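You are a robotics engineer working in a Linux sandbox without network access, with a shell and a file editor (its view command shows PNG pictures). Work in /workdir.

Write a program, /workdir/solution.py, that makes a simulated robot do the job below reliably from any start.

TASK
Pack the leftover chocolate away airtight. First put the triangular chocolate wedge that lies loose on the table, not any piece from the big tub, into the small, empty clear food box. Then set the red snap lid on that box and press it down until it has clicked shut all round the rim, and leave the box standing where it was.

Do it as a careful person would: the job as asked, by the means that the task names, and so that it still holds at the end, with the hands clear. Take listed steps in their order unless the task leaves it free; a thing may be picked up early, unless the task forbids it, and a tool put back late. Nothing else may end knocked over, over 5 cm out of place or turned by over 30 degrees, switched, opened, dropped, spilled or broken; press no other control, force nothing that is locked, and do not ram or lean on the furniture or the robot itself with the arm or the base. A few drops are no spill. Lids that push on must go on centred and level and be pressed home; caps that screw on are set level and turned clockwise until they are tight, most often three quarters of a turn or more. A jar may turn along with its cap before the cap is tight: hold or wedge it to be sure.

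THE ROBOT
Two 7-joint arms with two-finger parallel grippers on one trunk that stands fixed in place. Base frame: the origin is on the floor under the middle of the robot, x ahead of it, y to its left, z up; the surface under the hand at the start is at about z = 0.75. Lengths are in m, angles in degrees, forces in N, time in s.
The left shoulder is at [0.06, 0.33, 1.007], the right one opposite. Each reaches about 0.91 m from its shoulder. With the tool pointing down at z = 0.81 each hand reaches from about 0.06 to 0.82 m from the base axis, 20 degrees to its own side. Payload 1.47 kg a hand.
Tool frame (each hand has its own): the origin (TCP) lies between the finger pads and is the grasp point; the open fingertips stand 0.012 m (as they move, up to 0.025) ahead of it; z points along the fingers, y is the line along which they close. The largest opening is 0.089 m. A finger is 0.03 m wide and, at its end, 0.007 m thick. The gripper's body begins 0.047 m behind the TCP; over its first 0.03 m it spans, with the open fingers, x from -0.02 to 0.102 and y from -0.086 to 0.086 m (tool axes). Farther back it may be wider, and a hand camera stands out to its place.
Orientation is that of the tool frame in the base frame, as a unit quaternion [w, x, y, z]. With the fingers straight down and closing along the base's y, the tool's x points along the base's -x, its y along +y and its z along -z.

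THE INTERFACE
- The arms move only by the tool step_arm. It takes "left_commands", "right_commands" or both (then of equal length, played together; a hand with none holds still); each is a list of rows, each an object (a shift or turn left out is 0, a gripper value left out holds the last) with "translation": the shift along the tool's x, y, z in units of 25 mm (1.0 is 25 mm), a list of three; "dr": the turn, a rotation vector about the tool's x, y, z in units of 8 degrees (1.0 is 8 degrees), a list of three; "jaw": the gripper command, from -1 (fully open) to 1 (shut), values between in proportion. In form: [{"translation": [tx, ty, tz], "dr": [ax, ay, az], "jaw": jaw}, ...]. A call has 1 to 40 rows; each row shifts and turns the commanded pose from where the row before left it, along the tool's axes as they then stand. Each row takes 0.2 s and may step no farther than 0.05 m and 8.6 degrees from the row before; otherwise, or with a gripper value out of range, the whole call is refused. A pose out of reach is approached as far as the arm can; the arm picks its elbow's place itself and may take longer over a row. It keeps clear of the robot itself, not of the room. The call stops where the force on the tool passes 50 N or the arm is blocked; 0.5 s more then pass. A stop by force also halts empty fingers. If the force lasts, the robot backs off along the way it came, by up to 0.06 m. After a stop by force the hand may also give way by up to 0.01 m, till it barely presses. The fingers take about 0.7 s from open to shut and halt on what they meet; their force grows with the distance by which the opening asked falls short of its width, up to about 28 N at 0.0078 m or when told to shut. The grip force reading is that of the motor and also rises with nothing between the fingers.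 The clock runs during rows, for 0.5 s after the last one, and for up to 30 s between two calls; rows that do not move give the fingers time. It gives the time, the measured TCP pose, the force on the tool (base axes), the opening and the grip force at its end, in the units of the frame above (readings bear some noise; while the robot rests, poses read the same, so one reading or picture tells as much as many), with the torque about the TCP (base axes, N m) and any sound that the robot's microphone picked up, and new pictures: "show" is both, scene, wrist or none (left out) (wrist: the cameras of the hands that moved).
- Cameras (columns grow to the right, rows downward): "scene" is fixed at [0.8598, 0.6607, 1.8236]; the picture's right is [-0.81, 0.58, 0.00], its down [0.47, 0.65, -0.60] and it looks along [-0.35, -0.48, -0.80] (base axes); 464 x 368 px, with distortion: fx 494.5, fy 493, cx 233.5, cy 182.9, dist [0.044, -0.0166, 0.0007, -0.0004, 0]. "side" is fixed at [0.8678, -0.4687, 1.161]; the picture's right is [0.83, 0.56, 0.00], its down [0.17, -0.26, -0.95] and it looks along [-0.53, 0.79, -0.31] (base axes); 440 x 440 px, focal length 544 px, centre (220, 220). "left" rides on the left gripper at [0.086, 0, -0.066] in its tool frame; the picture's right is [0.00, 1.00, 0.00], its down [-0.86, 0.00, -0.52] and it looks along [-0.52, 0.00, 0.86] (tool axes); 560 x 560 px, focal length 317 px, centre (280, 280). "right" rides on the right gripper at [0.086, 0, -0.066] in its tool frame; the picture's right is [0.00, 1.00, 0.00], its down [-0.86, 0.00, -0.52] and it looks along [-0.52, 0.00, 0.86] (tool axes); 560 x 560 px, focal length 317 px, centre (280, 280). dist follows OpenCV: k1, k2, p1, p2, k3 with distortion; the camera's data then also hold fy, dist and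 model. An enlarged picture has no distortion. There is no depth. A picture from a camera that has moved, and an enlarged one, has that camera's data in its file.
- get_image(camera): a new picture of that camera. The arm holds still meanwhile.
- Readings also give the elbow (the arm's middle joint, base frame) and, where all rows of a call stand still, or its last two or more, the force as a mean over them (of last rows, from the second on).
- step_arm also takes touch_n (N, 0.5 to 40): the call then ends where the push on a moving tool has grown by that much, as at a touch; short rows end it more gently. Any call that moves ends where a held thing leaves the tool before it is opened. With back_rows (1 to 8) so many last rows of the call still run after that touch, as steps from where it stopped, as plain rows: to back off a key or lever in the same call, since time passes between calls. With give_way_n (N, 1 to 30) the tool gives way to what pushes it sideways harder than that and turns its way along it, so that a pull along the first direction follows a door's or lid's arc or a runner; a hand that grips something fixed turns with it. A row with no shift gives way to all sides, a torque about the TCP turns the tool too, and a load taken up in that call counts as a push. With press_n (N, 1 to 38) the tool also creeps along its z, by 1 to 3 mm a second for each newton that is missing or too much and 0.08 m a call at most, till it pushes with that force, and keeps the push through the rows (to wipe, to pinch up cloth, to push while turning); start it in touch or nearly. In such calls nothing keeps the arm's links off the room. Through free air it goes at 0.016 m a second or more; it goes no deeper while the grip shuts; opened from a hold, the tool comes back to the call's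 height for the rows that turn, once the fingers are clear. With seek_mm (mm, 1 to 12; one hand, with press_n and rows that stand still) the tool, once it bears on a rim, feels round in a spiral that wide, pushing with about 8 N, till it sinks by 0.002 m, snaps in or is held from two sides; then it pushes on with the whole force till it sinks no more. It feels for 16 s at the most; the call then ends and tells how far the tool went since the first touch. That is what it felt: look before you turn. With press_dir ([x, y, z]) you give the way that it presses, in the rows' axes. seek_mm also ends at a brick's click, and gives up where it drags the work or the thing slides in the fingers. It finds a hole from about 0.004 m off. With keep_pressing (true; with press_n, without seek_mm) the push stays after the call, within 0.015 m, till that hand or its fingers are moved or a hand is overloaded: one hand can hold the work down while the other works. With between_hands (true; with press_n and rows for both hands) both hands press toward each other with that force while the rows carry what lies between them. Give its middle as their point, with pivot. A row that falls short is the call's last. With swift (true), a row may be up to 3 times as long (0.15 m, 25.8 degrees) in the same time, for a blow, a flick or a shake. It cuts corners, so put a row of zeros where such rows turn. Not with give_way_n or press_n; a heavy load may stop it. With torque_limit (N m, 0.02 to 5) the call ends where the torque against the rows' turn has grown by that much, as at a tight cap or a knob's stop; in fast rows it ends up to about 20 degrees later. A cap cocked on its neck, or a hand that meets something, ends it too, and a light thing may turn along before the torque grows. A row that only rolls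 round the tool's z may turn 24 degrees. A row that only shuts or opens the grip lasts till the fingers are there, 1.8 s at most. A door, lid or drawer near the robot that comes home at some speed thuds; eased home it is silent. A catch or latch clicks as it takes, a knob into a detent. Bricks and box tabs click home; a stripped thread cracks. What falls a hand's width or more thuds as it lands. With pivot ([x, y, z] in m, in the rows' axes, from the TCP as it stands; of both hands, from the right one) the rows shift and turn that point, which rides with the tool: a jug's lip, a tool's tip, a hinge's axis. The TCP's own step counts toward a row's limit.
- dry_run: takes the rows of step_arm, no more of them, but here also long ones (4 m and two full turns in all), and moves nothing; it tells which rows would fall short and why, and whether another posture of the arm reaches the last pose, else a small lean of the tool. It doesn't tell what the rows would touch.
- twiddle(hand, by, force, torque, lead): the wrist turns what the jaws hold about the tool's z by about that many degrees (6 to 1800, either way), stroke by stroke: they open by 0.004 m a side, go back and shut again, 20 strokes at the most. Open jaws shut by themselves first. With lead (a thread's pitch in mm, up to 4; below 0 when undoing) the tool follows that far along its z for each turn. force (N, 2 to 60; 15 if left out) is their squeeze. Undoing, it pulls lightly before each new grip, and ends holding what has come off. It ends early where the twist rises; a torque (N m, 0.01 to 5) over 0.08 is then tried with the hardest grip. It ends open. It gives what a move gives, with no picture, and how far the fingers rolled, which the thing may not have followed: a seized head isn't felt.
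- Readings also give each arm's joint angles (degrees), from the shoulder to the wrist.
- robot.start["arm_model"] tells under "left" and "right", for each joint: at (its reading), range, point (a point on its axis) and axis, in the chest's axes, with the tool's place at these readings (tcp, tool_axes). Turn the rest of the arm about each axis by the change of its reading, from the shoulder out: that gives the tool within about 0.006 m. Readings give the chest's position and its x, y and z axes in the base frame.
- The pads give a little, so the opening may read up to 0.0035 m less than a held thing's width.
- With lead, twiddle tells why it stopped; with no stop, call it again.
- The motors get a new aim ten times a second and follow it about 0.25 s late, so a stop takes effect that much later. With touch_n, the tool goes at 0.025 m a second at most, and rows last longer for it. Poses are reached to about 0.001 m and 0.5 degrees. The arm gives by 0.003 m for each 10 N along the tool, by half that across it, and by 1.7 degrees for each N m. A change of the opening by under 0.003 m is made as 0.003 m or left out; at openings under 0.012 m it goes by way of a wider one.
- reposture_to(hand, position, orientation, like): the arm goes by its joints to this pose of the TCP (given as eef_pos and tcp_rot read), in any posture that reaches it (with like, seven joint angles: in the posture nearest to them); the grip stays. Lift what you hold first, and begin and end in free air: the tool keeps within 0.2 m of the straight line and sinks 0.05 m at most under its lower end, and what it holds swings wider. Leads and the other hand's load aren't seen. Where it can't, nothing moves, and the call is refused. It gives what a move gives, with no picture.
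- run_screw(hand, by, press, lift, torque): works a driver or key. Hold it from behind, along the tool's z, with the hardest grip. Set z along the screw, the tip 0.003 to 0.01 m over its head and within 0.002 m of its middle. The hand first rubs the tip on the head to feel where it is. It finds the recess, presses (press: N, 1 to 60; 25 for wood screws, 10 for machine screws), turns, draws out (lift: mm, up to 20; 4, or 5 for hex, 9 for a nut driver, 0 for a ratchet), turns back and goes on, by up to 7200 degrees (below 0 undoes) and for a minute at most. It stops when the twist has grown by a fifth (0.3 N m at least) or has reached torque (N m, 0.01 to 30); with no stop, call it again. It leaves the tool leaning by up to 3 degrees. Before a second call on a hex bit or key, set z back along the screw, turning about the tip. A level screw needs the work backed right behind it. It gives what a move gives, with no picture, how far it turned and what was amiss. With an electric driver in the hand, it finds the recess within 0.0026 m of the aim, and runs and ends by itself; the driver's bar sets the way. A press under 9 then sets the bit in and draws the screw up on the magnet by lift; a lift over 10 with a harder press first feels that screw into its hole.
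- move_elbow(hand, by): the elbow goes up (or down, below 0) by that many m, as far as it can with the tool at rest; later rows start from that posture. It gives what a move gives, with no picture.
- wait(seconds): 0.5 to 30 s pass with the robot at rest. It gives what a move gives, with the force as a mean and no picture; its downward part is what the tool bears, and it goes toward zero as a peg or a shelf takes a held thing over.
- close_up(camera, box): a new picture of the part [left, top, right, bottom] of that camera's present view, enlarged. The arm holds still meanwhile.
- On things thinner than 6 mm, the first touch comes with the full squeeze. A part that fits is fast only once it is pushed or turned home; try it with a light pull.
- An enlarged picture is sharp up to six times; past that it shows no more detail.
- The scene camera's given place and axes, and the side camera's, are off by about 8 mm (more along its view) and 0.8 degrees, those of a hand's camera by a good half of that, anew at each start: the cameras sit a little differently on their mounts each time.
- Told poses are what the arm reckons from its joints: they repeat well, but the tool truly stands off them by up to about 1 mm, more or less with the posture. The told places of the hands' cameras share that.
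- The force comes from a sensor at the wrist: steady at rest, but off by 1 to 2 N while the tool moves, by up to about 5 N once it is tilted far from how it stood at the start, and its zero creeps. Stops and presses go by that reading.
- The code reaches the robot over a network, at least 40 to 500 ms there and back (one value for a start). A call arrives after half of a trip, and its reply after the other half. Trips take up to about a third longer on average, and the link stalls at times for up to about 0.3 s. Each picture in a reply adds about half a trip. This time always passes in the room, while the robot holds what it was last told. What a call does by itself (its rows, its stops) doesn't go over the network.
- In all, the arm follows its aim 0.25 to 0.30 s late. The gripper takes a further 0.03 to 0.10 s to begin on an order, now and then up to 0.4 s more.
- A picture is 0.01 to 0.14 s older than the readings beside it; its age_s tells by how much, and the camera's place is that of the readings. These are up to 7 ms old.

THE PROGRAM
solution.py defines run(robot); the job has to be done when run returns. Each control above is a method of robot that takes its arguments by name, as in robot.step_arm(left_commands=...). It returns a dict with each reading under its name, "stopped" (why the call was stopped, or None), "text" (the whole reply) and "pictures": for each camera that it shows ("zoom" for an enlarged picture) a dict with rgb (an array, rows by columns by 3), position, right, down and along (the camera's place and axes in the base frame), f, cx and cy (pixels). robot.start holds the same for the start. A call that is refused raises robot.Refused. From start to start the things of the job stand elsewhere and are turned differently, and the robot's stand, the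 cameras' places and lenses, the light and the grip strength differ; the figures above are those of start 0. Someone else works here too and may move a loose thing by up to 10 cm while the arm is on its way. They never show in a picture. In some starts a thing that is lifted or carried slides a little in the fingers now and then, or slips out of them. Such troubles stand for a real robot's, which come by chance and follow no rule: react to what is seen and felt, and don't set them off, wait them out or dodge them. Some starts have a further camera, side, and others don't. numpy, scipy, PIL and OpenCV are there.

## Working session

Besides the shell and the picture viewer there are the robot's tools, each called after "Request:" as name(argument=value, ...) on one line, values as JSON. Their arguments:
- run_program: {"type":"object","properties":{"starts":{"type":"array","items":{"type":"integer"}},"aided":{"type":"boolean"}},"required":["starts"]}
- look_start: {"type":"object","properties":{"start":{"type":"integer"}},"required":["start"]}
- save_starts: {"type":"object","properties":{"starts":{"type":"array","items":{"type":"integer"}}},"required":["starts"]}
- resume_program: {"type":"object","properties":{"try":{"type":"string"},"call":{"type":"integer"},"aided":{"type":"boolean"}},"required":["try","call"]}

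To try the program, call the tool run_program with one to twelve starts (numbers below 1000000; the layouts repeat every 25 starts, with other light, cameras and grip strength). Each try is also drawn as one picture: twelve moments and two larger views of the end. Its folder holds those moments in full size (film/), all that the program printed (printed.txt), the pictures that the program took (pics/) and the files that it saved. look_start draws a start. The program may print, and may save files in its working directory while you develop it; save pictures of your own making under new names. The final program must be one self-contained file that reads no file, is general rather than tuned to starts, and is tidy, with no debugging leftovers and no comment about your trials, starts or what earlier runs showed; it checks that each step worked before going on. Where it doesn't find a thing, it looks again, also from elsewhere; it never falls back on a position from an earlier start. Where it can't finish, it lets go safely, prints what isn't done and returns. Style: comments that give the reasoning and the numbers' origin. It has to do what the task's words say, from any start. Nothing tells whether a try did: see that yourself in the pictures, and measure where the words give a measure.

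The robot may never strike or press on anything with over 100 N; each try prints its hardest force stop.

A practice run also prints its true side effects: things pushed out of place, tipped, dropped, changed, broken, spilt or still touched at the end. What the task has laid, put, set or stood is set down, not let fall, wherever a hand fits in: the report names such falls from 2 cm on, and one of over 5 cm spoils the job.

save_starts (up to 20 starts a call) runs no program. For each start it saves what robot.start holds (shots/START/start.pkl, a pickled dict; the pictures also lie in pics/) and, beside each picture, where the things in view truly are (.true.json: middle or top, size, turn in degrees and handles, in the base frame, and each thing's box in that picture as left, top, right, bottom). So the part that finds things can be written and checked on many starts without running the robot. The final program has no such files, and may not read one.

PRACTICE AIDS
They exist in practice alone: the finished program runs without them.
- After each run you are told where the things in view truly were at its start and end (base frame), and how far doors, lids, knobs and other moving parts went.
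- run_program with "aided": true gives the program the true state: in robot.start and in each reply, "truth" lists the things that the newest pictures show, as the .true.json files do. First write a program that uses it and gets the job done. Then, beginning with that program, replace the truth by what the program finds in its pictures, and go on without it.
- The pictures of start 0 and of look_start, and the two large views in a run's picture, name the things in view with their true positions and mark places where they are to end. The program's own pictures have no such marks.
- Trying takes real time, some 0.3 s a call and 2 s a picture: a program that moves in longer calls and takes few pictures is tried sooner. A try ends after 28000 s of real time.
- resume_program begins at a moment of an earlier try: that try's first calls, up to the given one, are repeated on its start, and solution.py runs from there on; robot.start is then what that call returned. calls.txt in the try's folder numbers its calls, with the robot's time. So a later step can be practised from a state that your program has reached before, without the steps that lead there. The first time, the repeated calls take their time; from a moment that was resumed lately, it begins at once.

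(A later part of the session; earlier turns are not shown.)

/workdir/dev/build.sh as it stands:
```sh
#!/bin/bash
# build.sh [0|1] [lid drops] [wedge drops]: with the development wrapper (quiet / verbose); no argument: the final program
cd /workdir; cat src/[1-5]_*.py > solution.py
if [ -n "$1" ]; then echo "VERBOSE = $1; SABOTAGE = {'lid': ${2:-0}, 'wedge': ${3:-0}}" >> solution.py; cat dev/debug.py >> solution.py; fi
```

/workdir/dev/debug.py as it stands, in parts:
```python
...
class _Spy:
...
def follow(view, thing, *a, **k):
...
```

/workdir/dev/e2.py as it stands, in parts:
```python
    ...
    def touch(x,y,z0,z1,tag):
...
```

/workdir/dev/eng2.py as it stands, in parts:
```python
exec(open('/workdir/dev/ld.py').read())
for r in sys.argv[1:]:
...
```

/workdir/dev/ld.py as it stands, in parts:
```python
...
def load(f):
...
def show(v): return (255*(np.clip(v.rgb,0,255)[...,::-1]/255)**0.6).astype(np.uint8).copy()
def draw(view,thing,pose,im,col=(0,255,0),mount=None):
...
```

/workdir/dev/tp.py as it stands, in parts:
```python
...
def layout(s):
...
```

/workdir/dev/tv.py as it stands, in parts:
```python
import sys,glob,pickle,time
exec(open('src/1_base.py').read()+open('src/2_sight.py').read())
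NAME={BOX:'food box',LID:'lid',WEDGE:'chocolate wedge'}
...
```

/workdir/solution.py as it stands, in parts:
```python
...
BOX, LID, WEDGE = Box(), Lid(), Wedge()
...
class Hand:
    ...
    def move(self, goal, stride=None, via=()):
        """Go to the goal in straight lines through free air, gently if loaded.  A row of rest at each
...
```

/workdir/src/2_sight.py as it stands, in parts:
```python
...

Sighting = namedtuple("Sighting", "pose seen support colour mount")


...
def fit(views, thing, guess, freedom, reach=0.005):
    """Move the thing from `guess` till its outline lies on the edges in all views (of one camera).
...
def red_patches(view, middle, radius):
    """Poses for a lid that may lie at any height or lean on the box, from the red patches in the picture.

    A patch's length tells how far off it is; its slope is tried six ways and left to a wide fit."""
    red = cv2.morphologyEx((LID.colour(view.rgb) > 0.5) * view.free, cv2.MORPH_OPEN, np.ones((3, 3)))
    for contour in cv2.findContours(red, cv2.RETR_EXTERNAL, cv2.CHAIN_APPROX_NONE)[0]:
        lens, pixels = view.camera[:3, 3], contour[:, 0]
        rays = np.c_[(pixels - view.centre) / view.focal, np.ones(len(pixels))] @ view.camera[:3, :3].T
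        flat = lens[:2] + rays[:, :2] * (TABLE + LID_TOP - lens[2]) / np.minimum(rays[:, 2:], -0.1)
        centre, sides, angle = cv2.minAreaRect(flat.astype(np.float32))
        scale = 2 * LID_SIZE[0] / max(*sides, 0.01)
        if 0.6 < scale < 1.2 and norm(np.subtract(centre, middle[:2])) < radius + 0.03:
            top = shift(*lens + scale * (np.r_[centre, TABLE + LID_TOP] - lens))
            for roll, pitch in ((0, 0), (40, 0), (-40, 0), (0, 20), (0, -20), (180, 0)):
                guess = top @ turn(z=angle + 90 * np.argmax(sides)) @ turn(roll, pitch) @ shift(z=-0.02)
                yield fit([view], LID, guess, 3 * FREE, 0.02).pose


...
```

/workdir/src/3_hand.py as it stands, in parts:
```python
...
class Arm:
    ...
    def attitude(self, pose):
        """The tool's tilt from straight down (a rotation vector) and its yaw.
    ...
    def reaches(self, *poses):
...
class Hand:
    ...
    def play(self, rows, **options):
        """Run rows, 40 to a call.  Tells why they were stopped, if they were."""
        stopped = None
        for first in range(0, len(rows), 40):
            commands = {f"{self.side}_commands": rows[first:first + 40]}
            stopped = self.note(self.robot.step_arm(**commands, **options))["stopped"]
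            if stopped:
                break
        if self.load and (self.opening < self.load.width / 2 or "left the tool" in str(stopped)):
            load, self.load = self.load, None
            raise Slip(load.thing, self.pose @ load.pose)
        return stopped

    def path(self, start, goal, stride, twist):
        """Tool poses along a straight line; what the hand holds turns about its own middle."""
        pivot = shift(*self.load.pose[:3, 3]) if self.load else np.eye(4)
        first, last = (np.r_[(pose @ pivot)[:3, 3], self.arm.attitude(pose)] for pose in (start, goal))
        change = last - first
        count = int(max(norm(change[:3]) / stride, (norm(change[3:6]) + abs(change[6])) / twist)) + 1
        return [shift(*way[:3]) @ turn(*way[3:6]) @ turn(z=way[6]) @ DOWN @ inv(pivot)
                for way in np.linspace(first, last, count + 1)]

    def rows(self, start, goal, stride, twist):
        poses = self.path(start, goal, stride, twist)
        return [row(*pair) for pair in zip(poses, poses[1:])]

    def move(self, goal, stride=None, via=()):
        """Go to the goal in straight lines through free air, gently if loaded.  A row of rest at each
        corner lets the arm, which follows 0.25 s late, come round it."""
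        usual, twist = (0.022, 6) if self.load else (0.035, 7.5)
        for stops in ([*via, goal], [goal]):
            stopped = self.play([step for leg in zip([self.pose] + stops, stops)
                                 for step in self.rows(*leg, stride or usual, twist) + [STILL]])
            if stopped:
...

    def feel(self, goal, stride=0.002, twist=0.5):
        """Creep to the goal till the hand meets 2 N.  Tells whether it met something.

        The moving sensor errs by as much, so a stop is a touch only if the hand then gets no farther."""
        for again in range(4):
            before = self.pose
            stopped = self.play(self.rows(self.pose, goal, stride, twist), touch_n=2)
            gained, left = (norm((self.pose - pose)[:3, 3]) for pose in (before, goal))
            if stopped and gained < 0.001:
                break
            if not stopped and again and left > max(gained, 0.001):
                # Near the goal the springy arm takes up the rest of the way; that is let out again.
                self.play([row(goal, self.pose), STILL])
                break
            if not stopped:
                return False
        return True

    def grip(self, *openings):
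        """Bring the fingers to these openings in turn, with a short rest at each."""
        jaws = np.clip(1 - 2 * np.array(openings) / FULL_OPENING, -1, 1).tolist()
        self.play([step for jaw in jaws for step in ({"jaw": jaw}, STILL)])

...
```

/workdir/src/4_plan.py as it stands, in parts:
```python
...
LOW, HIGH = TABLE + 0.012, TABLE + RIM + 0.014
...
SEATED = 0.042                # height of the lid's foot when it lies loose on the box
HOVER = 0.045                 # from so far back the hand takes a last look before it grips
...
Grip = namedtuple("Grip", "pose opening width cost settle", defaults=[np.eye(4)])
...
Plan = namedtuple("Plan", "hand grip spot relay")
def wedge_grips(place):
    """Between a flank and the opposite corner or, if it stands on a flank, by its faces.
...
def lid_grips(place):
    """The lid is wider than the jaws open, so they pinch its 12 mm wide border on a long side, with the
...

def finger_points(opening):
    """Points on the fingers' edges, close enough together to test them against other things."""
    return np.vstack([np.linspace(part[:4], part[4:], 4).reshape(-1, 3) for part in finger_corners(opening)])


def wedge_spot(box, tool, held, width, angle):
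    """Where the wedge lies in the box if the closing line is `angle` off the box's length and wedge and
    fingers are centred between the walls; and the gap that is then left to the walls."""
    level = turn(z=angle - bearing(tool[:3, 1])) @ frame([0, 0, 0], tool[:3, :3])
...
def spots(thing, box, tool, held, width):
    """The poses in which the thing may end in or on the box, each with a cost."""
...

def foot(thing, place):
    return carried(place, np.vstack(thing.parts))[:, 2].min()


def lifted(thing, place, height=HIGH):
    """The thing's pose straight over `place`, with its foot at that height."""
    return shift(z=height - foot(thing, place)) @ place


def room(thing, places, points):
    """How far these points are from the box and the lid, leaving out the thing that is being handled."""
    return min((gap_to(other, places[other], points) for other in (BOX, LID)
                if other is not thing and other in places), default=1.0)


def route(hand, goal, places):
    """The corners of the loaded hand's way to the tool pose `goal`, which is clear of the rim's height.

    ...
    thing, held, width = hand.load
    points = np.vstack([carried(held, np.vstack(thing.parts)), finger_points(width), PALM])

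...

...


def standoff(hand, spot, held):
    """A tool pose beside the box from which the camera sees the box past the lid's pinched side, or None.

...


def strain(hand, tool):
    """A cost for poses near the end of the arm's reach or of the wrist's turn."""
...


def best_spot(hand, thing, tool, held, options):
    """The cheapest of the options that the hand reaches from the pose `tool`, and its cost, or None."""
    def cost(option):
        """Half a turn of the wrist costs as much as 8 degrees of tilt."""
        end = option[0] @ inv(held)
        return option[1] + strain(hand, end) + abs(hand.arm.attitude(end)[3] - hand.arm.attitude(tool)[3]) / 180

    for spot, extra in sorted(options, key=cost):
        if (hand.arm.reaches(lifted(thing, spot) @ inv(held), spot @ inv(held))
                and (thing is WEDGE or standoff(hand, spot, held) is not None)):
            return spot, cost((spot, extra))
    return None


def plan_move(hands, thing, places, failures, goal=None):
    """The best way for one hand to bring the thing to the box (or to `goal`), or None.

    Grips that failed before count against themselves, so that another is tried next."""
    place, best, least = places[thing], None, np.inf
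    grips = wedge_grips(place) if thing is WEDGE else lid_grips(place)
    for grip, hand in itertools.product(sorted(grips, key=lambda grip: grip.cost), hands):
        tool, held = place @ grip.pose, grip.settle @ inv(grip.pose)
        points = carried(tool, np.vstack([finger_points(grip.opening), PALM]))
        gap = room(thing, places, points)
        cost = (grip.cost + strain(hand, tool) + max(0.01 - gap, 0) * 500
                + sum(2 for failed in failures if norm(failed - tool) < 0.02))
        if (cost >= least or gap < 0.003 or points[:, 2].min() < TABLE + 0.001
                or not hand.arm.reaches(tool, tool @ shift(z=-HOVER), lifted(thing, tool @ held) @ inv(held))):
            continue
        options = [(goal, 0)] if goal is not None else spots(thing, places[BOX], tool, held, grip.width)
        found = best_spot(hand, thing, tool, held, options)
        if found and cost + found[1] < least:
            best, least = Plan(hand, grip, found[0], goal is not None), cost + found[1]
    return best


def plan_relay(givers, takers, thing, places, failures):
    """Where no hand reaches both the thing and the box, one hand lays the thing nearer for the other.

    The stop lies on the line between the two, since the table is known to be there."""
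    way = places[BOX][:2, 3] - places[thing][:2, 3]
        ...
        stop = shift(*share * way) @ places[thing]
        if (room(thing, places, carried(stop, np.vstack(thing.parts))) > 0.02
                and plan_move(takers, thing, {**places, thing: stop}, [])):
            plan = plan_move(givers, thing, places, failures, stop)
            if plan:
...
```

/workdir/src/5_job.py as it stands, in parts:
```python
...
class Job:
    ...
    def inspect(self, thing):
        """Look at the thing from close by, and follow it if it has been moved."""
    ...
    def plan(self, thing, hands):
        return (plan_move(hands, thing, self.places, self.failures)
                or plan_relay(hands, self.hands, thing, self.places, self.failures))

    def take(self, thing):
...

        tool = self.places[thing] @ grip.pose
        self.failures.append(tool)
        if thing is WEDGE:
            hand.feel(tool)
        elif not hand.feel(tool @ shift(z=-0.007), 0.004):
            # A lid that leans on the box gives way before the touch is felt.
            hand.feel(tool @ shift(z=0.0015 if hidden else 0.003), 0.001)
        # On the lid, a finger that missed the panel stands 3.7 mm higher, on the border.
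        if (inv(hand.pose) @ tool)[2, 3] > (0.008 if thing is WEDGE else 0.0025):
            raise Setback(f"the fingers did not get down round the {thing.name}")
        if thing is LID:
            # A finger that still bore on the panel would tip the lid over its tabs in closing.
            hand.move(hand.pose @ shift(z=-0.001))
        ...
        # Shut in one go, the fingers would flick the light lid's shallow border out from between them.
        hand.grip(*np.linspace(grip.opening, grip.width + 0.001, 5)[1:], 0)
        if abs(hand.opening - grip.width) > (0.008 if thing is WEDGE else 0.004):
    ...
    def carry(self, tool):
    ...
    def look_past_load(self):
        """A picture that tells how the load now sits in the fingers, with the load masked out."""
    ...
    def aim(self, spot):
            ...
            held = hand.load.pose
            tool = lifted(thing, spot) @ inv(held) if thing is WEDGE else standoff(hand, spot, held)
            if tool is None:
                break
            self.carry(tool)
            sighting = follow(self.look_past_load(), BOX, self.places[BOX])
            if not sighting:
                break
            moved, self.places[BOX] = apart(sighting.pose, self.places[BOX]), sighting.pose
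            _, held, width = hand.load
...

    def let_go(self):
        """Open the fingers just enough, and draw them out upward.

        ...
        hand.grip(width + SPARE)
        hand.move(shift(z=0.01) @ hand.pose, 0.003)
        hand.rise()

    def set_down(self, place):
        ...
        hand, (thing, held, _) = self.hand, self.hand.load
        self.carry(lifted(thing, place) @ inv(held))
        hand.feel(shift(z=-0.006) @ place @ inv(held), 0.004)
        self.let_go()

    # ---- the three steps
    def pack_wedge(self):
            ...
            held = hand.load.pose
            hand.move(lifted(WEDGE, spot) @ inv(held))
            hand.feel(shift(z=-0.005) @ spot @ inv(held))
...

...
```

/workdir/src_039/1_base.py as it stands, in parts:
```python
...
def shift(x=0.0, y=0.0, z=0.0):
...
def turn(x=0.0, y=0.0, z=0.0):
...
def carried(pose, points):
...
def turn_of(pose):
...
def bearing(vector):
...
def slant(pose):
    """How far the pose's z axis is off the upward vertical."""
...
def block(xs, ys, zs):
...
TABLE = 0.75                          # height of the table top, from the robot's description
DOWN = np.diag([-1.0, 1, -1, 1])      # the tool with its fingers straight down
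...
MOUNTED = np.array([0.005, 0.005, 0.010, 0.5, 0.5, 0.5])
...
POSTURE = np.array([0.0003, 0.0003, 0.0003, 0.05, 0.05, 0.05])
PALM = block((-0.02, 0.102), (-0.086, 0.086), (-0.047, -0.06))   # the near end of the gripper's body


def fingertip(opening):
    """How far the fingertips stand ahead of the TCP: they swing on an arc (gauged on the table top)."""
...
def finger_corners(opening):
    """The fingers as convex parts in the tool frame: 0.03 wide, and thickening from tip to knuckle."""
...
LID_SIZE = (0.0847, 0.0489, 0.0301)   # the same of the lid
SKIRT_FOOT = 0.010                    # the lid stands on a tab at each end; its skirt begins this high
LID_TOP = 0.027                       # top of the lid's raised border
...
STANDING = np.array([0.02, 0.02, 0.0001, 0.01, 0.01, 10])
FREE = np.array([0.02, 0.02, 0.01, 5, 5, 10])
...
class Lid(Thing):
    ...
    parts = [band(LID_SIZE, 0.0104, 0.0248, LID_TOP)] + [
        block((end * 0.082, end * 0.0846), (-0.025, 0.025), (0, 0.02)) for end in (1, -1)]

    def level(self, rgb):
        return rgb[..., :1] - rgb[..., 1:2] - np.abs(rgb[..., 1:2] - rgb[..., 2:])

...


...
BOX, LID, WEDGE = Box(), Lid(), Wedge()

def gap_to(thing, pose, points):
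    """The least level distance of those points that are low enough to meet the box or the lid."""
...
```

```bash
cd /workdir; export OMP_NUM_THREADS=1 OPENBLAS_NUM_THREADS=1; python - <<'EOF'
def sub(p,*pairs):
    s=open(p).read()
    for a,b in pairs:
        assert s.count(a)==1,(p,a,s.count(a))
        s=s.replace(a,b)
    open(p,'w').write(s)
def cut(p,a,b,new):
    s=open(p).read(); i=s.index(a); j=s.index(b,i) if b else len(s); open(p,'w').write(s[:i]+new+s[j:])

sub('src/1_base.py',
('''PALM = block((-0.02, 0.102), (-0.086, 0.086), (-0.047, -0.06))   # the near end of the gripper's body
''','''# Points on the gripper's body, as described, and on the wrist behind it.
PALM = block(np.linspace(-0.02, 0.102, 5), np.linspace(-0.086, 0.086, 7), (-0.047, -0.06))
WRIST = block((-0.045, 0, 0.045), (-0.045, 0, 0.045), (-0.1, -0.14, -0.18, -0.22))
'''),
('''        block((end * 0.082, end * 0.0846), (-0.025, 0.025), (0, 0.02)) for end in (1, -1)]
''','''        block((end * 0.082, end * 0.0846), (-0.025, 0.025), (0, 0.02)) for end in (1, -1)]
    rests = [np.eye(4), shift(z=LID_TOP) @ turn(x=180)]
'''),
('''def gap_to(''','''def foot(thing, place):
    """The height of the thing's lowest point."""
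    return carried(place, np.vstack(thing.parts))[:, 2].min()


def lifted(thing, place, height):
    """The thing's pose straight over `place`, with its foot at that height."""
    return shift(z=height - foot(thing, place)) @ place


def gap_to('''))
sub('src/2_sight.py',
('((0, 0), (40, 0), (-40, 0), (0, 20), (0, -20), (180, 0))','LEANS'),
('its slope is tried six ways and left to a wide fit','its slope is tried in several ways and left to a wide fit'),
('''
Sighting = namedtuple(''','''# The ways in which a lid may lie on the box or lean on it: turns about its length and its width.
LEANS = [(roll, 0) for roll in (0, 40, -40, 90, -90, 140, -140, 180)] + [(0, 20), (0, -20)]

Sighting = namedtuple('''))
cut('src/3_hand.py','    def feel(','    def grip(','''    def feel(self, goal, stride=0.002, twist=0.5):
        """Creep to the goal till the hand meets 2 N.  Tells whether it met something.

        The arm gives by 2 mm under that force, so a sure touch needs a goal well beyond it."""
        for _ in range(4):
            before = self.pose
            if not self.play(self.rows(self.pose, goal, stride, twist), touch_n=2):
                return False
            # The moving sensor errs by as much: only a second stop in the same place is a touch.
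            if norm((inv(before) @ self.pose)[:3, 3]) < 0.001:
                break
        return True

''')
cut('src/3_hand.py','    def path(','    def rows(','''    def path(self, start, goal, stride, twist):
        """Tool poses along a straight line.

        A load turns about its own middle and takes its tilt round with it, so that a level one stays
        level; its lowest point keeps to a straight course."""
        pivot = shift(*self.load.pose[:3, 3]) if self.load else np.eye(4)
        ends = np.array([np.r_[(pose @ pivot)[:3, 3], self.arm.attitude(pose)] for pose in (start, goal)])
        if self.load:
            ends[:, 3:6] = [carried(turn(z=-end[6]), end[3:6]) for end in ends]
        change = ends[1] - ends[0]
        count = int(max(norm(change[:3]) / stride, (norm(change[3:6]) + abs(change[6])) / twist)) + 1
        ways = np.linspace(*ends, count + 1)
        if not self.load:
            return [shift(*way[:3]) @ turn(*way[3:6]) @ turn(z=way[6]) @ DOWN for way in ways]
        thing, held, _ = self.load
        heights = np.linspace(foot(thing, start @ held), foot(thing, goal @ held), count + 1)
        return [lifted(thing, shift(*way[:3]) @ turn(z=way[6]) @ turn(*way[3:6]) @ DOWN @ inv(pivot) @ held, height)
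                @ inv(held) for way, height in zip(ways, heights)]

''')
sub('src/3_hand.py',('self.opening < self.load.width / 2 or','self.opening < self.load.width / 2 - 0.002 or'))
cut('src/4_plan.py','def foot(','def room(','')
s=open('src/4_plan.py').read()
s=s.replace('lifted(thing, spot) @','lifted(thing, spot, HIGH) @').replace('lifted(thing, tool @ held) @','lifted(thing, tool @ held, HIGH) @')
open('src/4_plan.py','w').write(s)
cut('src/4_plan.py','def standoff(','def strain(','''def standoffs(hand, spot, held):
    """The poses within reach from which the camera sees the box past the pinched side of the lid.

    Rolling the lid opens that view while its middle stays well over the box, where it would come to
    no harm if it fell.  The second pose shows more, the third needs less reach."""
    side = np.sign(inv(held)[1, 3])
    tools = [lifted(LID, spot @ shift(y=-side * distance) @ turn(x=-side * roll), HIGH) @ inv(held)
             for distance, roll in ((0.02, 10), (0.038, 10), (0.02, 22))]
    return [tool for tool in tools if hand.arm.reaches(tool)]


''')
sub('src/4_plan.py',
('''def finger_points(''','''def tab_grips():
    """A lid that has landed on its back is taken by a tab, with the tool pitched 55 degrees over one long
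    side and its camera uppermost.  The pads' lower corner reaches 18 mm in, which is 3 mm off the panel."""
    for end, side in itertools.product((1, -1), (1, -1)):
        tool = (shift(end * 0.0833, 0, 0.018 - 0.015 * np.sin(np.radians(55))) @ turn(z=-90 * side) @ turn(y=55)
                @ shift(z=-fingertip(0.016)))
        yield Grip(tool, 0.016, 0.002, 0)


def on_edge(place, grip):
    """Poses, in all turns, from which a lid held by a tab sinks onto `place` the right way up.

    It stands on a long edge, 25 degrees past upright; its weight is over that edge at 12 degrees."""
    side = np.sign(grip.pose[1, 3])
    hinge = shift(0, -side * LID_SIZE[1], SKIRT_FOOT)
    return [lifted(LID, place @ turn(z=yaw) @ hinge @ turn(x=side * 65) @ inv(hinge), TABLE)
            for yaw in range(0, 360, 30)]


def finger_points('''),
('''    return np.vstack([np.linspace(part[:4], part[4:], 4).reshape(-1, 3) for part in finger_corners(opening)])
''','''    return np.vstack([np.linspace(part[:4], part[4:], 4).reshape(-1, 3) for part in finger_corners(opening)])


def hand_points(opening):
    return np.vstack([finger_points(opening), PALM, WRIST])
'''),
('finger_points(width), PALM])','hand_points(width)])'),
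)
cut('src/4_plan.py','def best_spot(','def plan_relay(','''def best_spot(hand, thing, tool, held, options):
    """The cheapest of the options that the hand reaches from the pose `tool`, and its cost, or None."""
    def cost(option):
        """Half a turn of the wrist costs as much as 8 degrees of tilt."""
        end = option[0] @ inv(held)
        return option[1] + strain(hand, end) + abs(hand.arm.attitude(end)[3] - hand.arm.attitude(tool)[3]) / 180

    for spot, extra in sorted(options, key=cost):
        if (hand.arm.reaches(lifted(thing, spot, HIGH) @ inv(held), spot @ inv(held))
                and (foot(thing, spot) < TABLE + SEATED / 2 or standoffs(hand, spot, held))):
            return spot, cost((spot, extra))
    return None


def plan_move(hands, thing, places, failures, stop=None):
    """The best way for one hand to bring the thing to the box, or to a stop on the table; or None.

    Grips that failed before count against themselves, so that another is tried next."""
    def clearance(tool, opening):
        points = carried(tool, hand_points(opening))
        return room(thing, places, points) if points[:, 2].min() > TABLE + 0.001 else 0

    place, best, least = places[thing], None, np.inf
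    over = thing is LID and overturned(place)
    grips = tab_grips() if over else lid_grips(place) if thing is LID else wedge_grips(place)
    for grip, hand in itertools.product(sorted(grips, key=lambda grip: grip.cost), hands):
        tool, held = place @ grip.pose, grip.settle @ inv(grip.pose)
        gap = clearance(tool, grip.opening)
        cost = (grip.cost + strain(hand, tool) + max(0.01 - gap, 0) * 500
                + sum(2 for failed in failures if norm(failed - tool) < 0.02))
        if cost >= least or gap < 0.003 or not hand.arm.reaches(
                tool, tool @ shift(z=-HOVER), lifted(thing, tool @ held, HIGH) @ inv(held)):
            continue
        if stop is None:
            options = spots(thing, places[BOX], tool, held, grip.width)
        else:
            options = [(spot, 0) for spot in (on_edge(stop, grip) if over else [stop])
                       if clearance(spot @ inv(held), grip.opening) > 0.01
                       and room(thing, places, carried(spot, np.vstack(thing.parts))) > 0.02]
        found = best_spot(hand, thing, tool, held, options)
        if found and cost + found[1] < least:
            best, least = Plan(hand, grip, found[0], stop is not None), cost + found[1]
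    return best


''')
sub('src/4_plan.py',('''def tab_grips(''','''def overturned(lid):
    return slant(lid) > 75


def tab_grips('''),
('''        if (room(thing, places, carried(stop, np.vstack(thing.parts))) > 0.02
                and plan_move(takers, thing, {**places, thing: stop}, [])):
''','''        if plan_move(takers, thing, {**places, thing: stop}, []):
'''))
EOF
cat > dev/tflip.py <<'EOF'
exec(open('dev/tp.py').read().split("if __name__")[0])
rng=np.random.default_rng(0); R_=[]
for s in range(25):
    H,P=layout(s); o=f'{s:2d} box {P[BOX][0,3]:.2f} {P[BOX][1,3]:.2f}'
    for k in range(6):
        side=rng.choice([1,-1])
        while True:
            p=P[BOX]@shift(rng.uniform(-.03,.03),side*rng.uniform(0.10,0.16),LID_TOP)@turn(z=rng.uniform(-25,25))@turn(x=180)
            if gap_to(BOX,P[BOX],carried(p,LID.parts[0]))>0: break
        Q={BOX:P[BOX],LID:p}
        pl=plan_move(H,LID,Q,[],P[LID]); R_.append((bool(pl),p[0,3]))
        o+=f' | {p[0,3]:.2f} {p[1,3]:5.2f} '+(pl.hand.side[0] if pl else 'NO')
    print(o,flush=True)
R_=np.array(R_); print(R_[:,0].mean(),R_[R_[:,1]<0.72,0].mean())
EOF
time python dev/tflip.py
```

```text
 0 box 0.52 0.14 | 0.47  0.29 NO | 0.48  0.27 NO | 0.57 -0.00 NO | 0.49  0.25 NO | 0.55  0.02 NO | 0.52  0.29 NO
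 1 box 0.59 0.23 | 0.54  0.08 NO | 0.63  0.37 NO | 0.67  0.36 NO | 0.56  0.11 NO | 0.55  0.11 NO | 0.63  0.35 NO
 2 box 0.70 0.05 | 0.59 -0.03 NO | 0.82  0.14 NO | 0.82  0.08 NO | 0.83  0.12 NO | 0.80  0.10 NO | 0.59 -0.00 NO
 3 box 0.71 -0.06 | 0.59 -0.10 NO | 0.86 -0.04 NO | 0.83 -0.04 NO | 0.56 -0.11 NO | 0.58 -0.07 NO | 0.56 -0.07 NO
 4 box 0.52 0.19 | 0.37  0.19 NO | 0.37  0.14 NO | 0.37  0.15 NO | 0.37  0.18 NO | 0.39  0.17 NO | 0.65  0.24 NO
 5 box 0.52 0.15 | 0.44  0.29 NO | 0.55  0.05 NO | 0.56  0.02 NO | 0.60  0.03 NO | 0.59  0.04 NO | 0.56  0.03 NO
 6 box 0.55 0.09 | 0.51 -0.05 NO | 0.54 -0.05 NO | 0.55 -0.04 NO | 0.60  0.23 NO | 0.60  0.20 NO | 0.56  0.20 NO
 7 box 0.52 0.04 | 0.68  0.03 NO | 0.65  0.04 NO | 0.40  0.06 NO | 0.68  0.07 NO | 0.64  0.08 NO | 0.37  0.06 NO
 8 box 0.73 0.25 | 0.59  0.21 NO | 0.62  0.25 NO | 0.85  0.29 NO | 0.60  0.23 NO | 0.60  0.20 NO | 0.59  0.25 NO
 9 box 0.61 0.16 | 0.45  0.15 NO | 0.46  0.16 NO | 0.47  0.18 NO | 0.76  0.17 NO | 0.45  0.14 NO | 0.48  0.15 NO
10 box 0.64 0.19 | 0.78  0.15 NO | 0.50  0.24 NO | 0.79  0.16 NO | 0.51  0.21 NO | 0.78  0.13 NO | 0.52  0.21 NO
11 box 0.66 0.26 | 0.76  0.18 NO | 0.75  0.20 NO | 0.58  0.35 NO | 0.74  0.16 NO | 0.54  0.32 NO | 0.78  0.17 NO
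12 box 0.45 0.04 | 0.29  0.06 NO | 0.61  0.04 NO | 0.30  0.05 NO | 0.59  0.07 NO | 0.35  0.04 NO | 0.58  0.02 NO
13 box 0.46 0.28 | 0.50  0.14 NO | 0.44  0.43 NO | 0.47  0.41 NO | 0.48  0.14 NO | 0.47  0.14 NO | 0.47  0.13 NO
14 box 0.49 0.03 | 0.59 -0.02 NO | 0.60  0.02 NO | 0.65  0.01 NO | 0.63 -0.02 NO | 0.35  0.05 NO | 0.61  0.03 NO
15 box 0.53 0.21 | 0.49  0.37 NO | 0.54  0.07 NO | 0.53  0.06 NO | 0.56  0.07 NO | 0.55  0.34 NO | 0.56  0.07 NO
16 box 0.67 0.13 | 0.73  0.02 NO | 0.61  0.22 NO | 0.71  0.01 NO | 0.61  0.27 NO | 0.60  0.26 NO | 0.62  0.22 NO
17 box 0.62 0.20 | 0.61  0.36 NO | 0.68  0.09 NO | 0.58  0.31 NO | 0.63  0.06 NO | 0.56  0.34 NO | 0.57  0.33 NO
18 box 0.68 0.09 | 0.54  0.05 NO | 0.81  0.12 NO | 0.55  0.05 NO | 0.82  0.12 NO | 0.80  0.12 NO | 0.82  0.10 NO
19 box 0.55 0.10 | 0.63 -0.02 NO | 0.62 -0.01 NO | 0.46  0.22 NO | 0.63  0.00 NO | 0.44  0.17 NO | 0.43  0.19 NO
20 box 0.51 0.12 | 0.63  0.04 NO | 0.41  0.17 NO | 0.41  0.17 NO | 0.62  0.06 NO | 0.39  0.19 NO | 0.39  0.19 NO
21 box 0.57 0.18 | 0.69  0.25 NO | 0.68  0.24 NO | 0.67  0.25 NO | 0.67  0.27 NO | 0.70  0.28 NO | 0.47  0.10 NO
22 box 0.62 0.16 | 0.66  0.32 NO | 0.68  0.30 NO | 0.55  0.05 NO | 0.58  0.06 NO | 0.61  0.06 NO | 0.66  0.29 NO
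23 box 0.53 0.04 | 0.50 -0.12 NO | 0.53 -0.08 NO | 0.50 -0.09 NO | 0.58  0.18 NO | 0.56  0.18 NO | 0.49 -0.10 NO
24 box 0.59 0.13 | 0.52  0.24 NO | 0.53  0.26 NO | 0.67  0.02 NO | 0.50  0.26 NO | 0.55  0.23 NO | 0.68  0.01 NO
0.0 0.0
real	0m4.994s
user	0m4.829s
sys	0m0.072s
```

```bash
cd /workdir; export OMP_NUM_THREADS=1 OPENBLAS_NUM_THREADS=1; cat > dev/ed.py <<'EOF'
def sub(p,*pairs):
    s=open(p).read()
    for a,b in pairs:
        assert s.count(a)==1,(p,a,s.count(a))
        s=s.replace(a,b)
    open(p,'w').write(s)
def cut(p,a,b,new):
    s=open(p).read(); i=s.index(a); j=s.index(b,i) if b else len(s); open(p,'w').write(s[:i]+new+s[j:])
EOF
python - <<'EOF'
exec(open('dev/ed.py').read())
sub('src/4_plan.py',('pitched 55 degrees','pitched 62 degrees'),
('''shift(end * 0.0833, 0, 0.018 - 0.015 * np.sin(np.radians(55))) @ turn(z=-90 * side) @ turn(y=55)
                @ shift(z=-fingertip(0.016)))''','''shift(end * 0.0833, side * 0.011, 0.018) @ turn(z=-90 * side) @ turn(y=62)
                @ shift(x=0.015, z=-fingertip(0.016)))'''),
('25 degrees past','22 degrees past'),('side * 65','side * 68'))
EOF
time python dev/tflip.py
```

```text
 0 box 0.52 0.14 | 0.47  0.29 l | 0.48  0.27 l | 0.57 -0.00 r | 0.49  0.25 l | 0.55  0.02 r | 0.52  0.29 l
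 1 box 0.59 0.23 | 0.54  0.08 r | 0.63  0.37 l | 0.67  0.36 l | 0.56  0.11 r | 0.55  0.11 l | 0.63  0.35 l
 2 box 0.70 0.05 | 0.59 -0.03 r | 0.82  0.14 l | 0.82  0.08 NO | 0.83  0.12 NO | 0.80  0.10 NO | 0.59 -0.00 r
 3 box 0.71 -0.06 | 0.59 -0.10 r | 0.86 -0.04 NO | 0.83 -0.04 NO | 0.56 -0.11 l | 0.58 -0.07 r | 0.56 -0.07 r
 4 box 0.52 0.19 | 0.37  0.19 r | 0.37  0.14 r | 0.37  0.15 r | 0.37  0.18 r | 0.39  0.17 r | 0.65  0.24 NO
 5 box 0.52 0.15 | 0.44  0.29 r | 0.55  0.05 r | 0.56  0.02 r | 0.60  0.03 r | 0.59  0.04 r | 0.56  0.03 r
 6 box 0.55 0.09 | 0.51 -0.05 r | 0.54 -0.05 r | 0.55 -0.04 r | 0.60  0.23 l | 0.60  0.20 l | 0.56  0.20 l
 7 box 0.52 0.04 | 0.68  0.03 NO | 0.65  0.04 NO | 0.40  0.06 r | 0.68  0.07 NO | 0.64  0.08 NO | 0.37  0.06 r
 8 box 0.73 0.25 | 0.59  0.21 l | 0.62  0.25 l | 0.85  0.29 NO | 0.60  0.23 l | 0.60  0.20 l | 0.59  0.25 r
 9 box 0.61 0.16 | 0.45  0.15 r | 0.46  0.16 r | 0.47  0.18 r | 0.76  0.17 NO | 0.45  0.14 r | 0.48  0.15 r
10 box 0.64 0.19 | 0.78  0.15 NO | 0.50  0.24 r | 0.79  0.16 NO | 0.51  0.21 r | 0.78  0.13 l | 0.52  0.21 r
11 box 0.66 0.26 | 0.76  0.18 NO | 0.75  0.20 NO | 0.58  0.35 NO | 0.74  0.16 NO | 0.54  0.32 l | 0.78  0.17 l
12 box 0.45 0.04 | 0.29  0.06 l | 0.61  0.04 r | 0.30  0.05 r | 0.59  0.07 NO | 0.35  0.04 r | 0.58  0.02 NO
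13 box 0.46 0.28 | 0.50  0.14 r | 0.44  0.43 l | 0.47  0.41 l | 0.48  0.14 r | 0.47  0.14 r | 0.47  0.13 r
14 box 0.49 0.03 | 0.59 -0.02 NO | 0.60  0.02 NO | 0.65  0.01 r | 0.63 -0.02 NO | 0.35  0.05 r | 0.61  0.03 NO
15 box 0.53 0.21 | 0.49  0.37 l | 0.54  0.07 l | 0.53  0.06 r | 0.56  0.07 r | 0.55  0.34 l | 0.56  0.07 r
16 box 0.67 0.13 | 0.73  0.02 r | 0.61  0.22 l | 0.71  0.01 NO | 0.61  0.27 l | 0.60  0.26 l | 0.62  0.22 l
17 box 0.62 0.20 | 0.61  0.36 l | 0.68  0.09 NO | 0.58  0.31 l | 0.63  0.06 r | 0.56  0.34 l | 0.57  0.33 l
18 box 0.68 0.09 | 0.54  0.05 r | 0.81  0.12 NO | 0.55  0.05 r | 0.82  0.12 NO | 0.80  0.12 NO | 0.82  0.10 NO
19 box 0.55 0.10 | 0.63 -0.02 NO | 0.62 -0.01 r | 0.46  0.22 r | 0.63  0.00 NO | 0.44  0.17 NO | 0.43  0.19 r
20 box 0.51 0.12 | 0.63  0.04 NO | 0.41  0.17 r | 0.41  0.17 r | 0.62  0.06 r | 0.39  0.19 r | 0.39  0.19 r
21 box 0.57 0.18 | 0.69  0.25 NO | 0.68  0.24 NO | 0.67  0.25 NO | 0.67  0.27 NO | 0.70  0.28 NO | 0.47  0.10 r
22 box 0.62 0.16 | 0.66  0.32 l | 0.68  0.30 l | 0.55  0.05 r | 0.58  0.06 l | 0.61  0.06 l | 0.66  0.29 NO
23 box 0.53 0.04 | 0.50 -0.12 r | 0.53 -0.08 r | 0.50 -0.09 r | 0.58  0.18 l | 0.56  0.18 l | 0.49 -0.10 r
24 box 0.59 0.13 | 0.52  0.24 l | 0.53  0.26 l | 0.67  0.02 r | 0.50  0.26 l | 0.55  0.23 l | 0.68  0.01 r
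0.7333333333333333 0.8153846153846154
real	0m5.813s
user	0m5.700s
sys	0m0.065s
```

```bash
cd /workdir; export OMP_NUM_THREADS=1 OPENBLAS_NUM_THREADS=1; python - <<'EOF'
exec(open('dev/ed.py').read())
sub('src/5_job.py',
('''        return (plan_move(hands, thing, self.places, self.failures)
''','''        if thing is LID and overturned(self.places[LID]):
            return plan_move(hands, LID, self.places, self.failures, self.sources[LID])
        return (plan_move(hands, thing, self.places, self.failures)
'''),
('''        self.failures.append(tool)
        if thing is WEDGE:
            hand.feel(tool)
''','''        by_border = thing is LID and not overturned(self.places[LID])
        self.failures.append(tool)
        if not by_border:
            hand.feel(tool)
'''),
('0.0015 if hidden else 0.003','0.0015 if hidden else 0.006'),
('(0.008 if thing is WEDGE else 0.0025)','(0.0025 if by_border else 0.008)'),
('''        if thing is LID:
            # A finger that still''','''        if by_border:
            # A finger that still'''),
('grip.width + 0.001, 5)','max(grip.width + 0.001, 0.013), 5)'),
('''            tool = lifted(thing, spot) @ inv(held) if thing is WEDGE else standoff(hand, spot, held)
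            if tool is None:
                break
            self.carry(tool)
            sighting = follow(self.look_past_load(), BOX, self.places[BOX])
            if not sighting:
                break
''','''            for tool in standoffs(hand, spot, held) if thing is LID else [lifted(thing, spot, HIGH) @ inv(held)]:
                self.carry(tool)
                sighting = follow(self.look_past_load(), BOX, self.places[BOX])
                if sighting:
                    break
            else:
                break
'''),
('''        hand.move(shift(z=0.01) @ hand.pose, 0.003)
''','''        # A lid that was stood on edge has sunk against the fingers, which must draw right out from under it.
        hand.move(hand.pose @ shift(z=-0.07 if thing is LID and slant(self.places[LID]) > 45 else -0.01), 0.003)
'''),
('''        self.carry(lifted(thing, place) @ inv(held))
        hand.feel(shift(z=-0.006) @ place @ inv(held), 0.004)
        self.let_go()
''','''        self.carry(lifted(thing, place, HIGH) @ inv(held))
        hand.feel(shift(z=-0.006) @ place @ inv(held), 0.004)
        self.let_go()
        self.inspect(thing)
'''),
('lifted(WEDGE, spot) @','lifted(WEDGE, spot, HIGH) @'),
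)
open('dev/debug.py','a').write('''
if 'RESUME' in globals():
    _si0 = _Spy.__init__
    def _si1(self, robot):
        _si0(self, robot); st = pickle.load(open(f'/workdir/shots/{RESUME[0]}/start.pkl', 'rb'))
        self.start = {**st, **{k: v for k, v in robot.wait(seconds=0.5).items() if k != 'pictures'}}
    _Spy.__init__ = _si1
    _init0 = Job.__init__
    def init(self, robot):
        _init0(self, robot); self.packed = True; self.dropped = {LID}
        self.sources[LID] = shift(*RESUME[1], TABLE) @ turn(z=-90)
        for h in self.hands: h.unwound = True
    Job.__init__ = init
''')
s=open('dev/build.sh').read().replace('''cat dev/debug.py''','''[ -n "$RESUME" ] && echo "RESUME = $RESUME" >> solution.py; cat dev/debug.py''')
open('dev/build.sh','w').write(s)
EOF
RESUME="(16,(0.65,-0.102))" dev/build.sh 0; tail -3 dev/build.sh; ls shots | tr '\n' ' '
```

```text
# build.sh [0|1] [lid drops] [wedge drops]: with the development wrapper (quiet / verbose); no argument: the final program
cd /workdir; cat src/[1-5]_*.py > solution.py
if [ -n "$1" ]; then echo "VERBOSE = $1; SABOTAGE = {'lid': ${2:-0}, 'wedge': ${3:-0}}" >> solution.py; [ -n "$RESUME" ] && echo "RESUME = $RESUME" >> solution.py; cat dev/debug.py >> solution.py; fi
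0 1 10 11 12 13 14 15 16 17 18 19 2 20 21 22 23 24 25 26 27 28 29 3 30 31 32 33 34 35 36 37 38 39 4 5 6 7 8 9 
```

Request:
resume_program(try="041_start16", call=56, aided=true)

```text
start 16: the program ran to its end; ended at 253 s after 51 calls; force stops 0; side effects: none; picture: runs/042_start16/film.png
truly, at the start (base frame, m): chocolate wedge middle [0.765, 0.42, 0.761], turned -65.0 degrees; food box middle [0.667, 0.127, 0.78], turned -163.0 degrees; lid middle [0.65, -0.102, 0.768], turned -90.0 degrees
truly, at the end (base frame, m): chocolate wedge middle [0.661, 0.117, 0.765], turned -87.0 degrees; food box middle [0.667, 0.127, 0.78], turned -163.0 degrees
truly, parts that move: gas knob turns from 0 (shut) to 170 (open) degrees: 0 at the start, 0 to 0 on the way, 0 at the end; cartridge lever slides from 0 (shut) to 34 (open) mm: 34 at the start, 34 to 34 on the way, 34 at the end
  SETBACK t=180.9 v8 the lid has moved
  SETBACK t=201.6 v11 the lid has moved
  SETBACK t=224.0 v14 the lid has moved
  SETBACK t=245.0 v17 the lid has moved
Not done: the wedge is in the box, but the lid is not snapped shut on it.
end t=253.3 pictures 17 lid [0.702, -0.013, 0.758] -171.0
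```

```bash
cd /workdir; cut -c1-170 runs/042_start16/log.txt | grep -v "  mv" | sed -n 1,24p; python dev/tile.py view/a.png 3 500 runs/042_start16/o0[6-8].jpg
```

```text
 v1 locate lid NONE
 v2 locate lid seen 1.00 sup 0.98 col 0.99 at [ 0.6992 -0.0146  0.7733] yaw 8.8 tilt 178.1 err [-3.1 -2.1 -3. ] -0.2 truetilt 180
take t=140.4 right lid
 v3 locate box seen 1.00 sup 0.99 col 0.99 at [0.6646 0.1223 0.75  ] yaw 17.6 tilt 0.0 err [-2.4 -4.7  0.5] 0.6 truetilt 0
 plan right cost 0.0 tool tilt 118 at [-0.083  0.026 -0.007] relay True
 v4 locate lid seen 1.00 sup 1.00 col 0.99 at [ 0.6996 -0.0157  0.7735] yaw 8.8 tilt 179.4 err [-2.5 -2.8 -2.8] -0.2 truetilt 180
 v5 calibrate lid seen 1.00 sup 0.86 col 0.99 at [ 0.7038 -0.0124  0.7779] yaw 9.4 tilt 178.4 err [1.5 0.2 1.6] 0.4 truetilt 180 mount [ 1.5 -8.5 -9.8] [-0.99 -0.43 -0.52
 v6 calibrate lid seen 1.00 sup 0.86 col 0.98 at [ 0.7036 -0.0118  0.7763] yaw 10.1 tilt 178.9 err [1.4 0.9 0. ] 1.1 truetilt 180 mount [ 1.1 -7.5 -8.2] [-0.67 -0.35 -1.4
 v7 locate lid seen 1.00 sup 1.00 col 0.98 at [ 0.7041 -0.0125  0.7773] yaw 10.2 tilt 178.7 err [1.7 0.4 1. ] 1.2 truetilt 180
 plan right cost 0.0 tool tilt 118 at [-0.083  0.026 -0.007] relay True
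  feel False t=180.9 z 0.8078 short 0.4 F [0.2, 0.3, 0.4] w 0.0155
 v8 confirm lid seen 0.68 sup 0.95 col 0.98 at [ 0.7027 -0.0052  0.7799] yaw 9.9 tilt 173.3 err [1.3 5.8 3.7] 0.9 truetilt 180 
  SETBACK t=180.9 v8 the lid has moved
 v9 locate lid seen 0.88 sup 1.00 col 0.98 at [ 0.704  -0.0125  0.7775] yaw 10.2 tilt 178.6 err [1.6 0.4 1.2] 1.2 truetilt 180
take t=188.4 right lid
 plan right cost 0.0 tool tilt 118 at [-0.083  0.026 -0.007] relay True
 v10 locate lid seen 0.88 sup 1.00 col 0.98 at [ 0.7041 -0.0126  0.7774] yaw 10.2 tilt 178.5 err [1.6 0.4 1.1] 1.2 truetilt 180
 plan right cost 0.0 tool tilt 118 at [-0.083  0.026 -0.007] relay True
  feel False t=201.6 z 0.8077 short -0.0 F [0.0, 0.3, 0.3] w 0.0155
 v11 confirm lid seen 0.69 sup 0.95 col 0.98 at [ 0.7028 -0.0052  0.7792] yaw 9.9 tilt 174.1 err [1.5 6.1 3. ] 0.9 truetilt 180 
  SETBACK t=201.6 v11 the lid has moved
 v12 locate lid seen 0.88 sup 1.00 col 0.98 at [ 0.7037 -0.0127  0.7773] yaw 10.1 tilt 178.5 err [1.2 0.2 1. ] 1.1 truetilt 180
take t=209.8 right lid
 plan right cost 0.0 tool tilt 118 at [-0.083  0.026 -0.007] relay True
```

View /workdir/view/a.png

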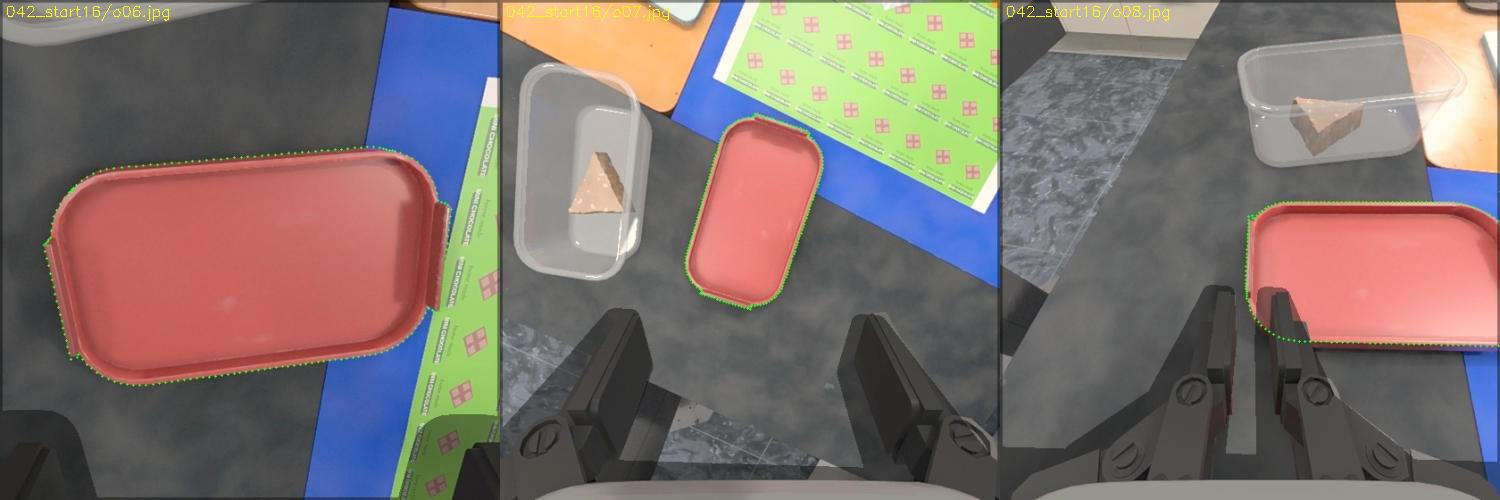

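```bash
cd /workdir; export OMP_NUM_THREADS=1 OPENBLAS_NUM_THREADS=1; cat > /tmp/t.py <<'EOF'
exec(open('dev/ld.py').read())
V=[load(f'runs/042_start16/v{n:02d}.pkl')[0] for n in (4,5,6,8)]
eye=V[0].eye; eye.doubt=MOUNTED
for v in V: v.eye=eye
g=shift(0.702,-0.0125,TABLE+LID_TOP)@turn(z=9)@turn(x=180)
def rep(s): print(s.pose[:3,3],round(bearing(s.pose[:3,0]),1),round(slant(s.pose),1),'sup',round(s.support,2),np.round(1000*s.mount[:3,3],1),np.round(turn_of(s.mount),2))
for fr in (STANDING,FREE):
  for vs in (V[:3],V):
    eye.mount=np.eye(4); p=g
    for k in range(3):
        s=fit(vs,LID,p if fr is FREE else g,fr,0.011 if k==0 else 0.005); eye.mount=s.mount; p=s.pose; rep(s)
    print()
ims=[]
for v in V[1:]:
    im=show(v); draw(v,LID,s.pose,im); ims.append(cv2.resize(im,(560,560)))
cv2.imwrite('view/a.png',np.hstack(ims))
EOF
python /tmp/t.py
```

```text
[ 0.7033 -0.0127  0.777 ] 9.2 180.0 sup 0.73 [-0.6 -3.  -8. ] [ 0.23 -0.06 -0.43]
[ 0.7033 -0.0127  0.777 ] 9.5 180.0 sup 0.73 [-0.9 -2.9 -8. ] [ 0.25  0.03 -0.67]
[ 0.7033 -0.0127  0.777 ] 9.6 180.0 sup 0.73 [-1.2 -2.9 -8. ] [ 0.25  0.11 -0.84]

[ 0.7032 -0.0126  0.777 ] 9.0 180.0 sup 0.66 [-0.2 -2.8 -8.1] [ 0.27 -0.18 -0.24]
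[ 0.7032 -0.0126  0.777 ] 9.0 180.0 sup 0.66 [-0.3 -2.8 -8.1] [ 0.28 -0.17 -0.25]
[ 0.7032 -0.0126  0.777 ] 9.0 180.0 sup 0.66 [-0.3 -2.8 -8.1] [ 0.28 -0.17 -0.24]

[ 0.7033 -0.0126  0.7776] 9.2 179.7 sup 0.73 [ 0.5 -3.5 -8.8] [ 0.04 -0.33 -0.42]
[ 0.7035 -0.0121  0.7772] 9.8 179.3 sup 0.69 [ 0.9 -5.5 -8.8] [-0.31 -0.32 -1.15]
[ 0.7036 -0.0117  0.7768] 10.7 178.9 sup 0.84 [ 0.3 -7.1 -8.6] [-0.6  -0.1  -1.97]

[ 0.7032 -0.0112  0.7794] 9.6 177.4 sup 0.79 [ -0.4  -1.6 -11.4] [ 0.4  -0.03 -0.71]
[ 0.703  -0.0112  0.7805] 10.2 177.4 sup 0.77 [ -1.2  -1.6 -12.4] [ 0.31  0.23 -1.3 ]
[ 0.703  -0.0113  0.781 ] 10.6 177.6 sup 0.76 [ -1.7  -1.6 -12.9] [ 0.26  0.38 -1.7 ]
```

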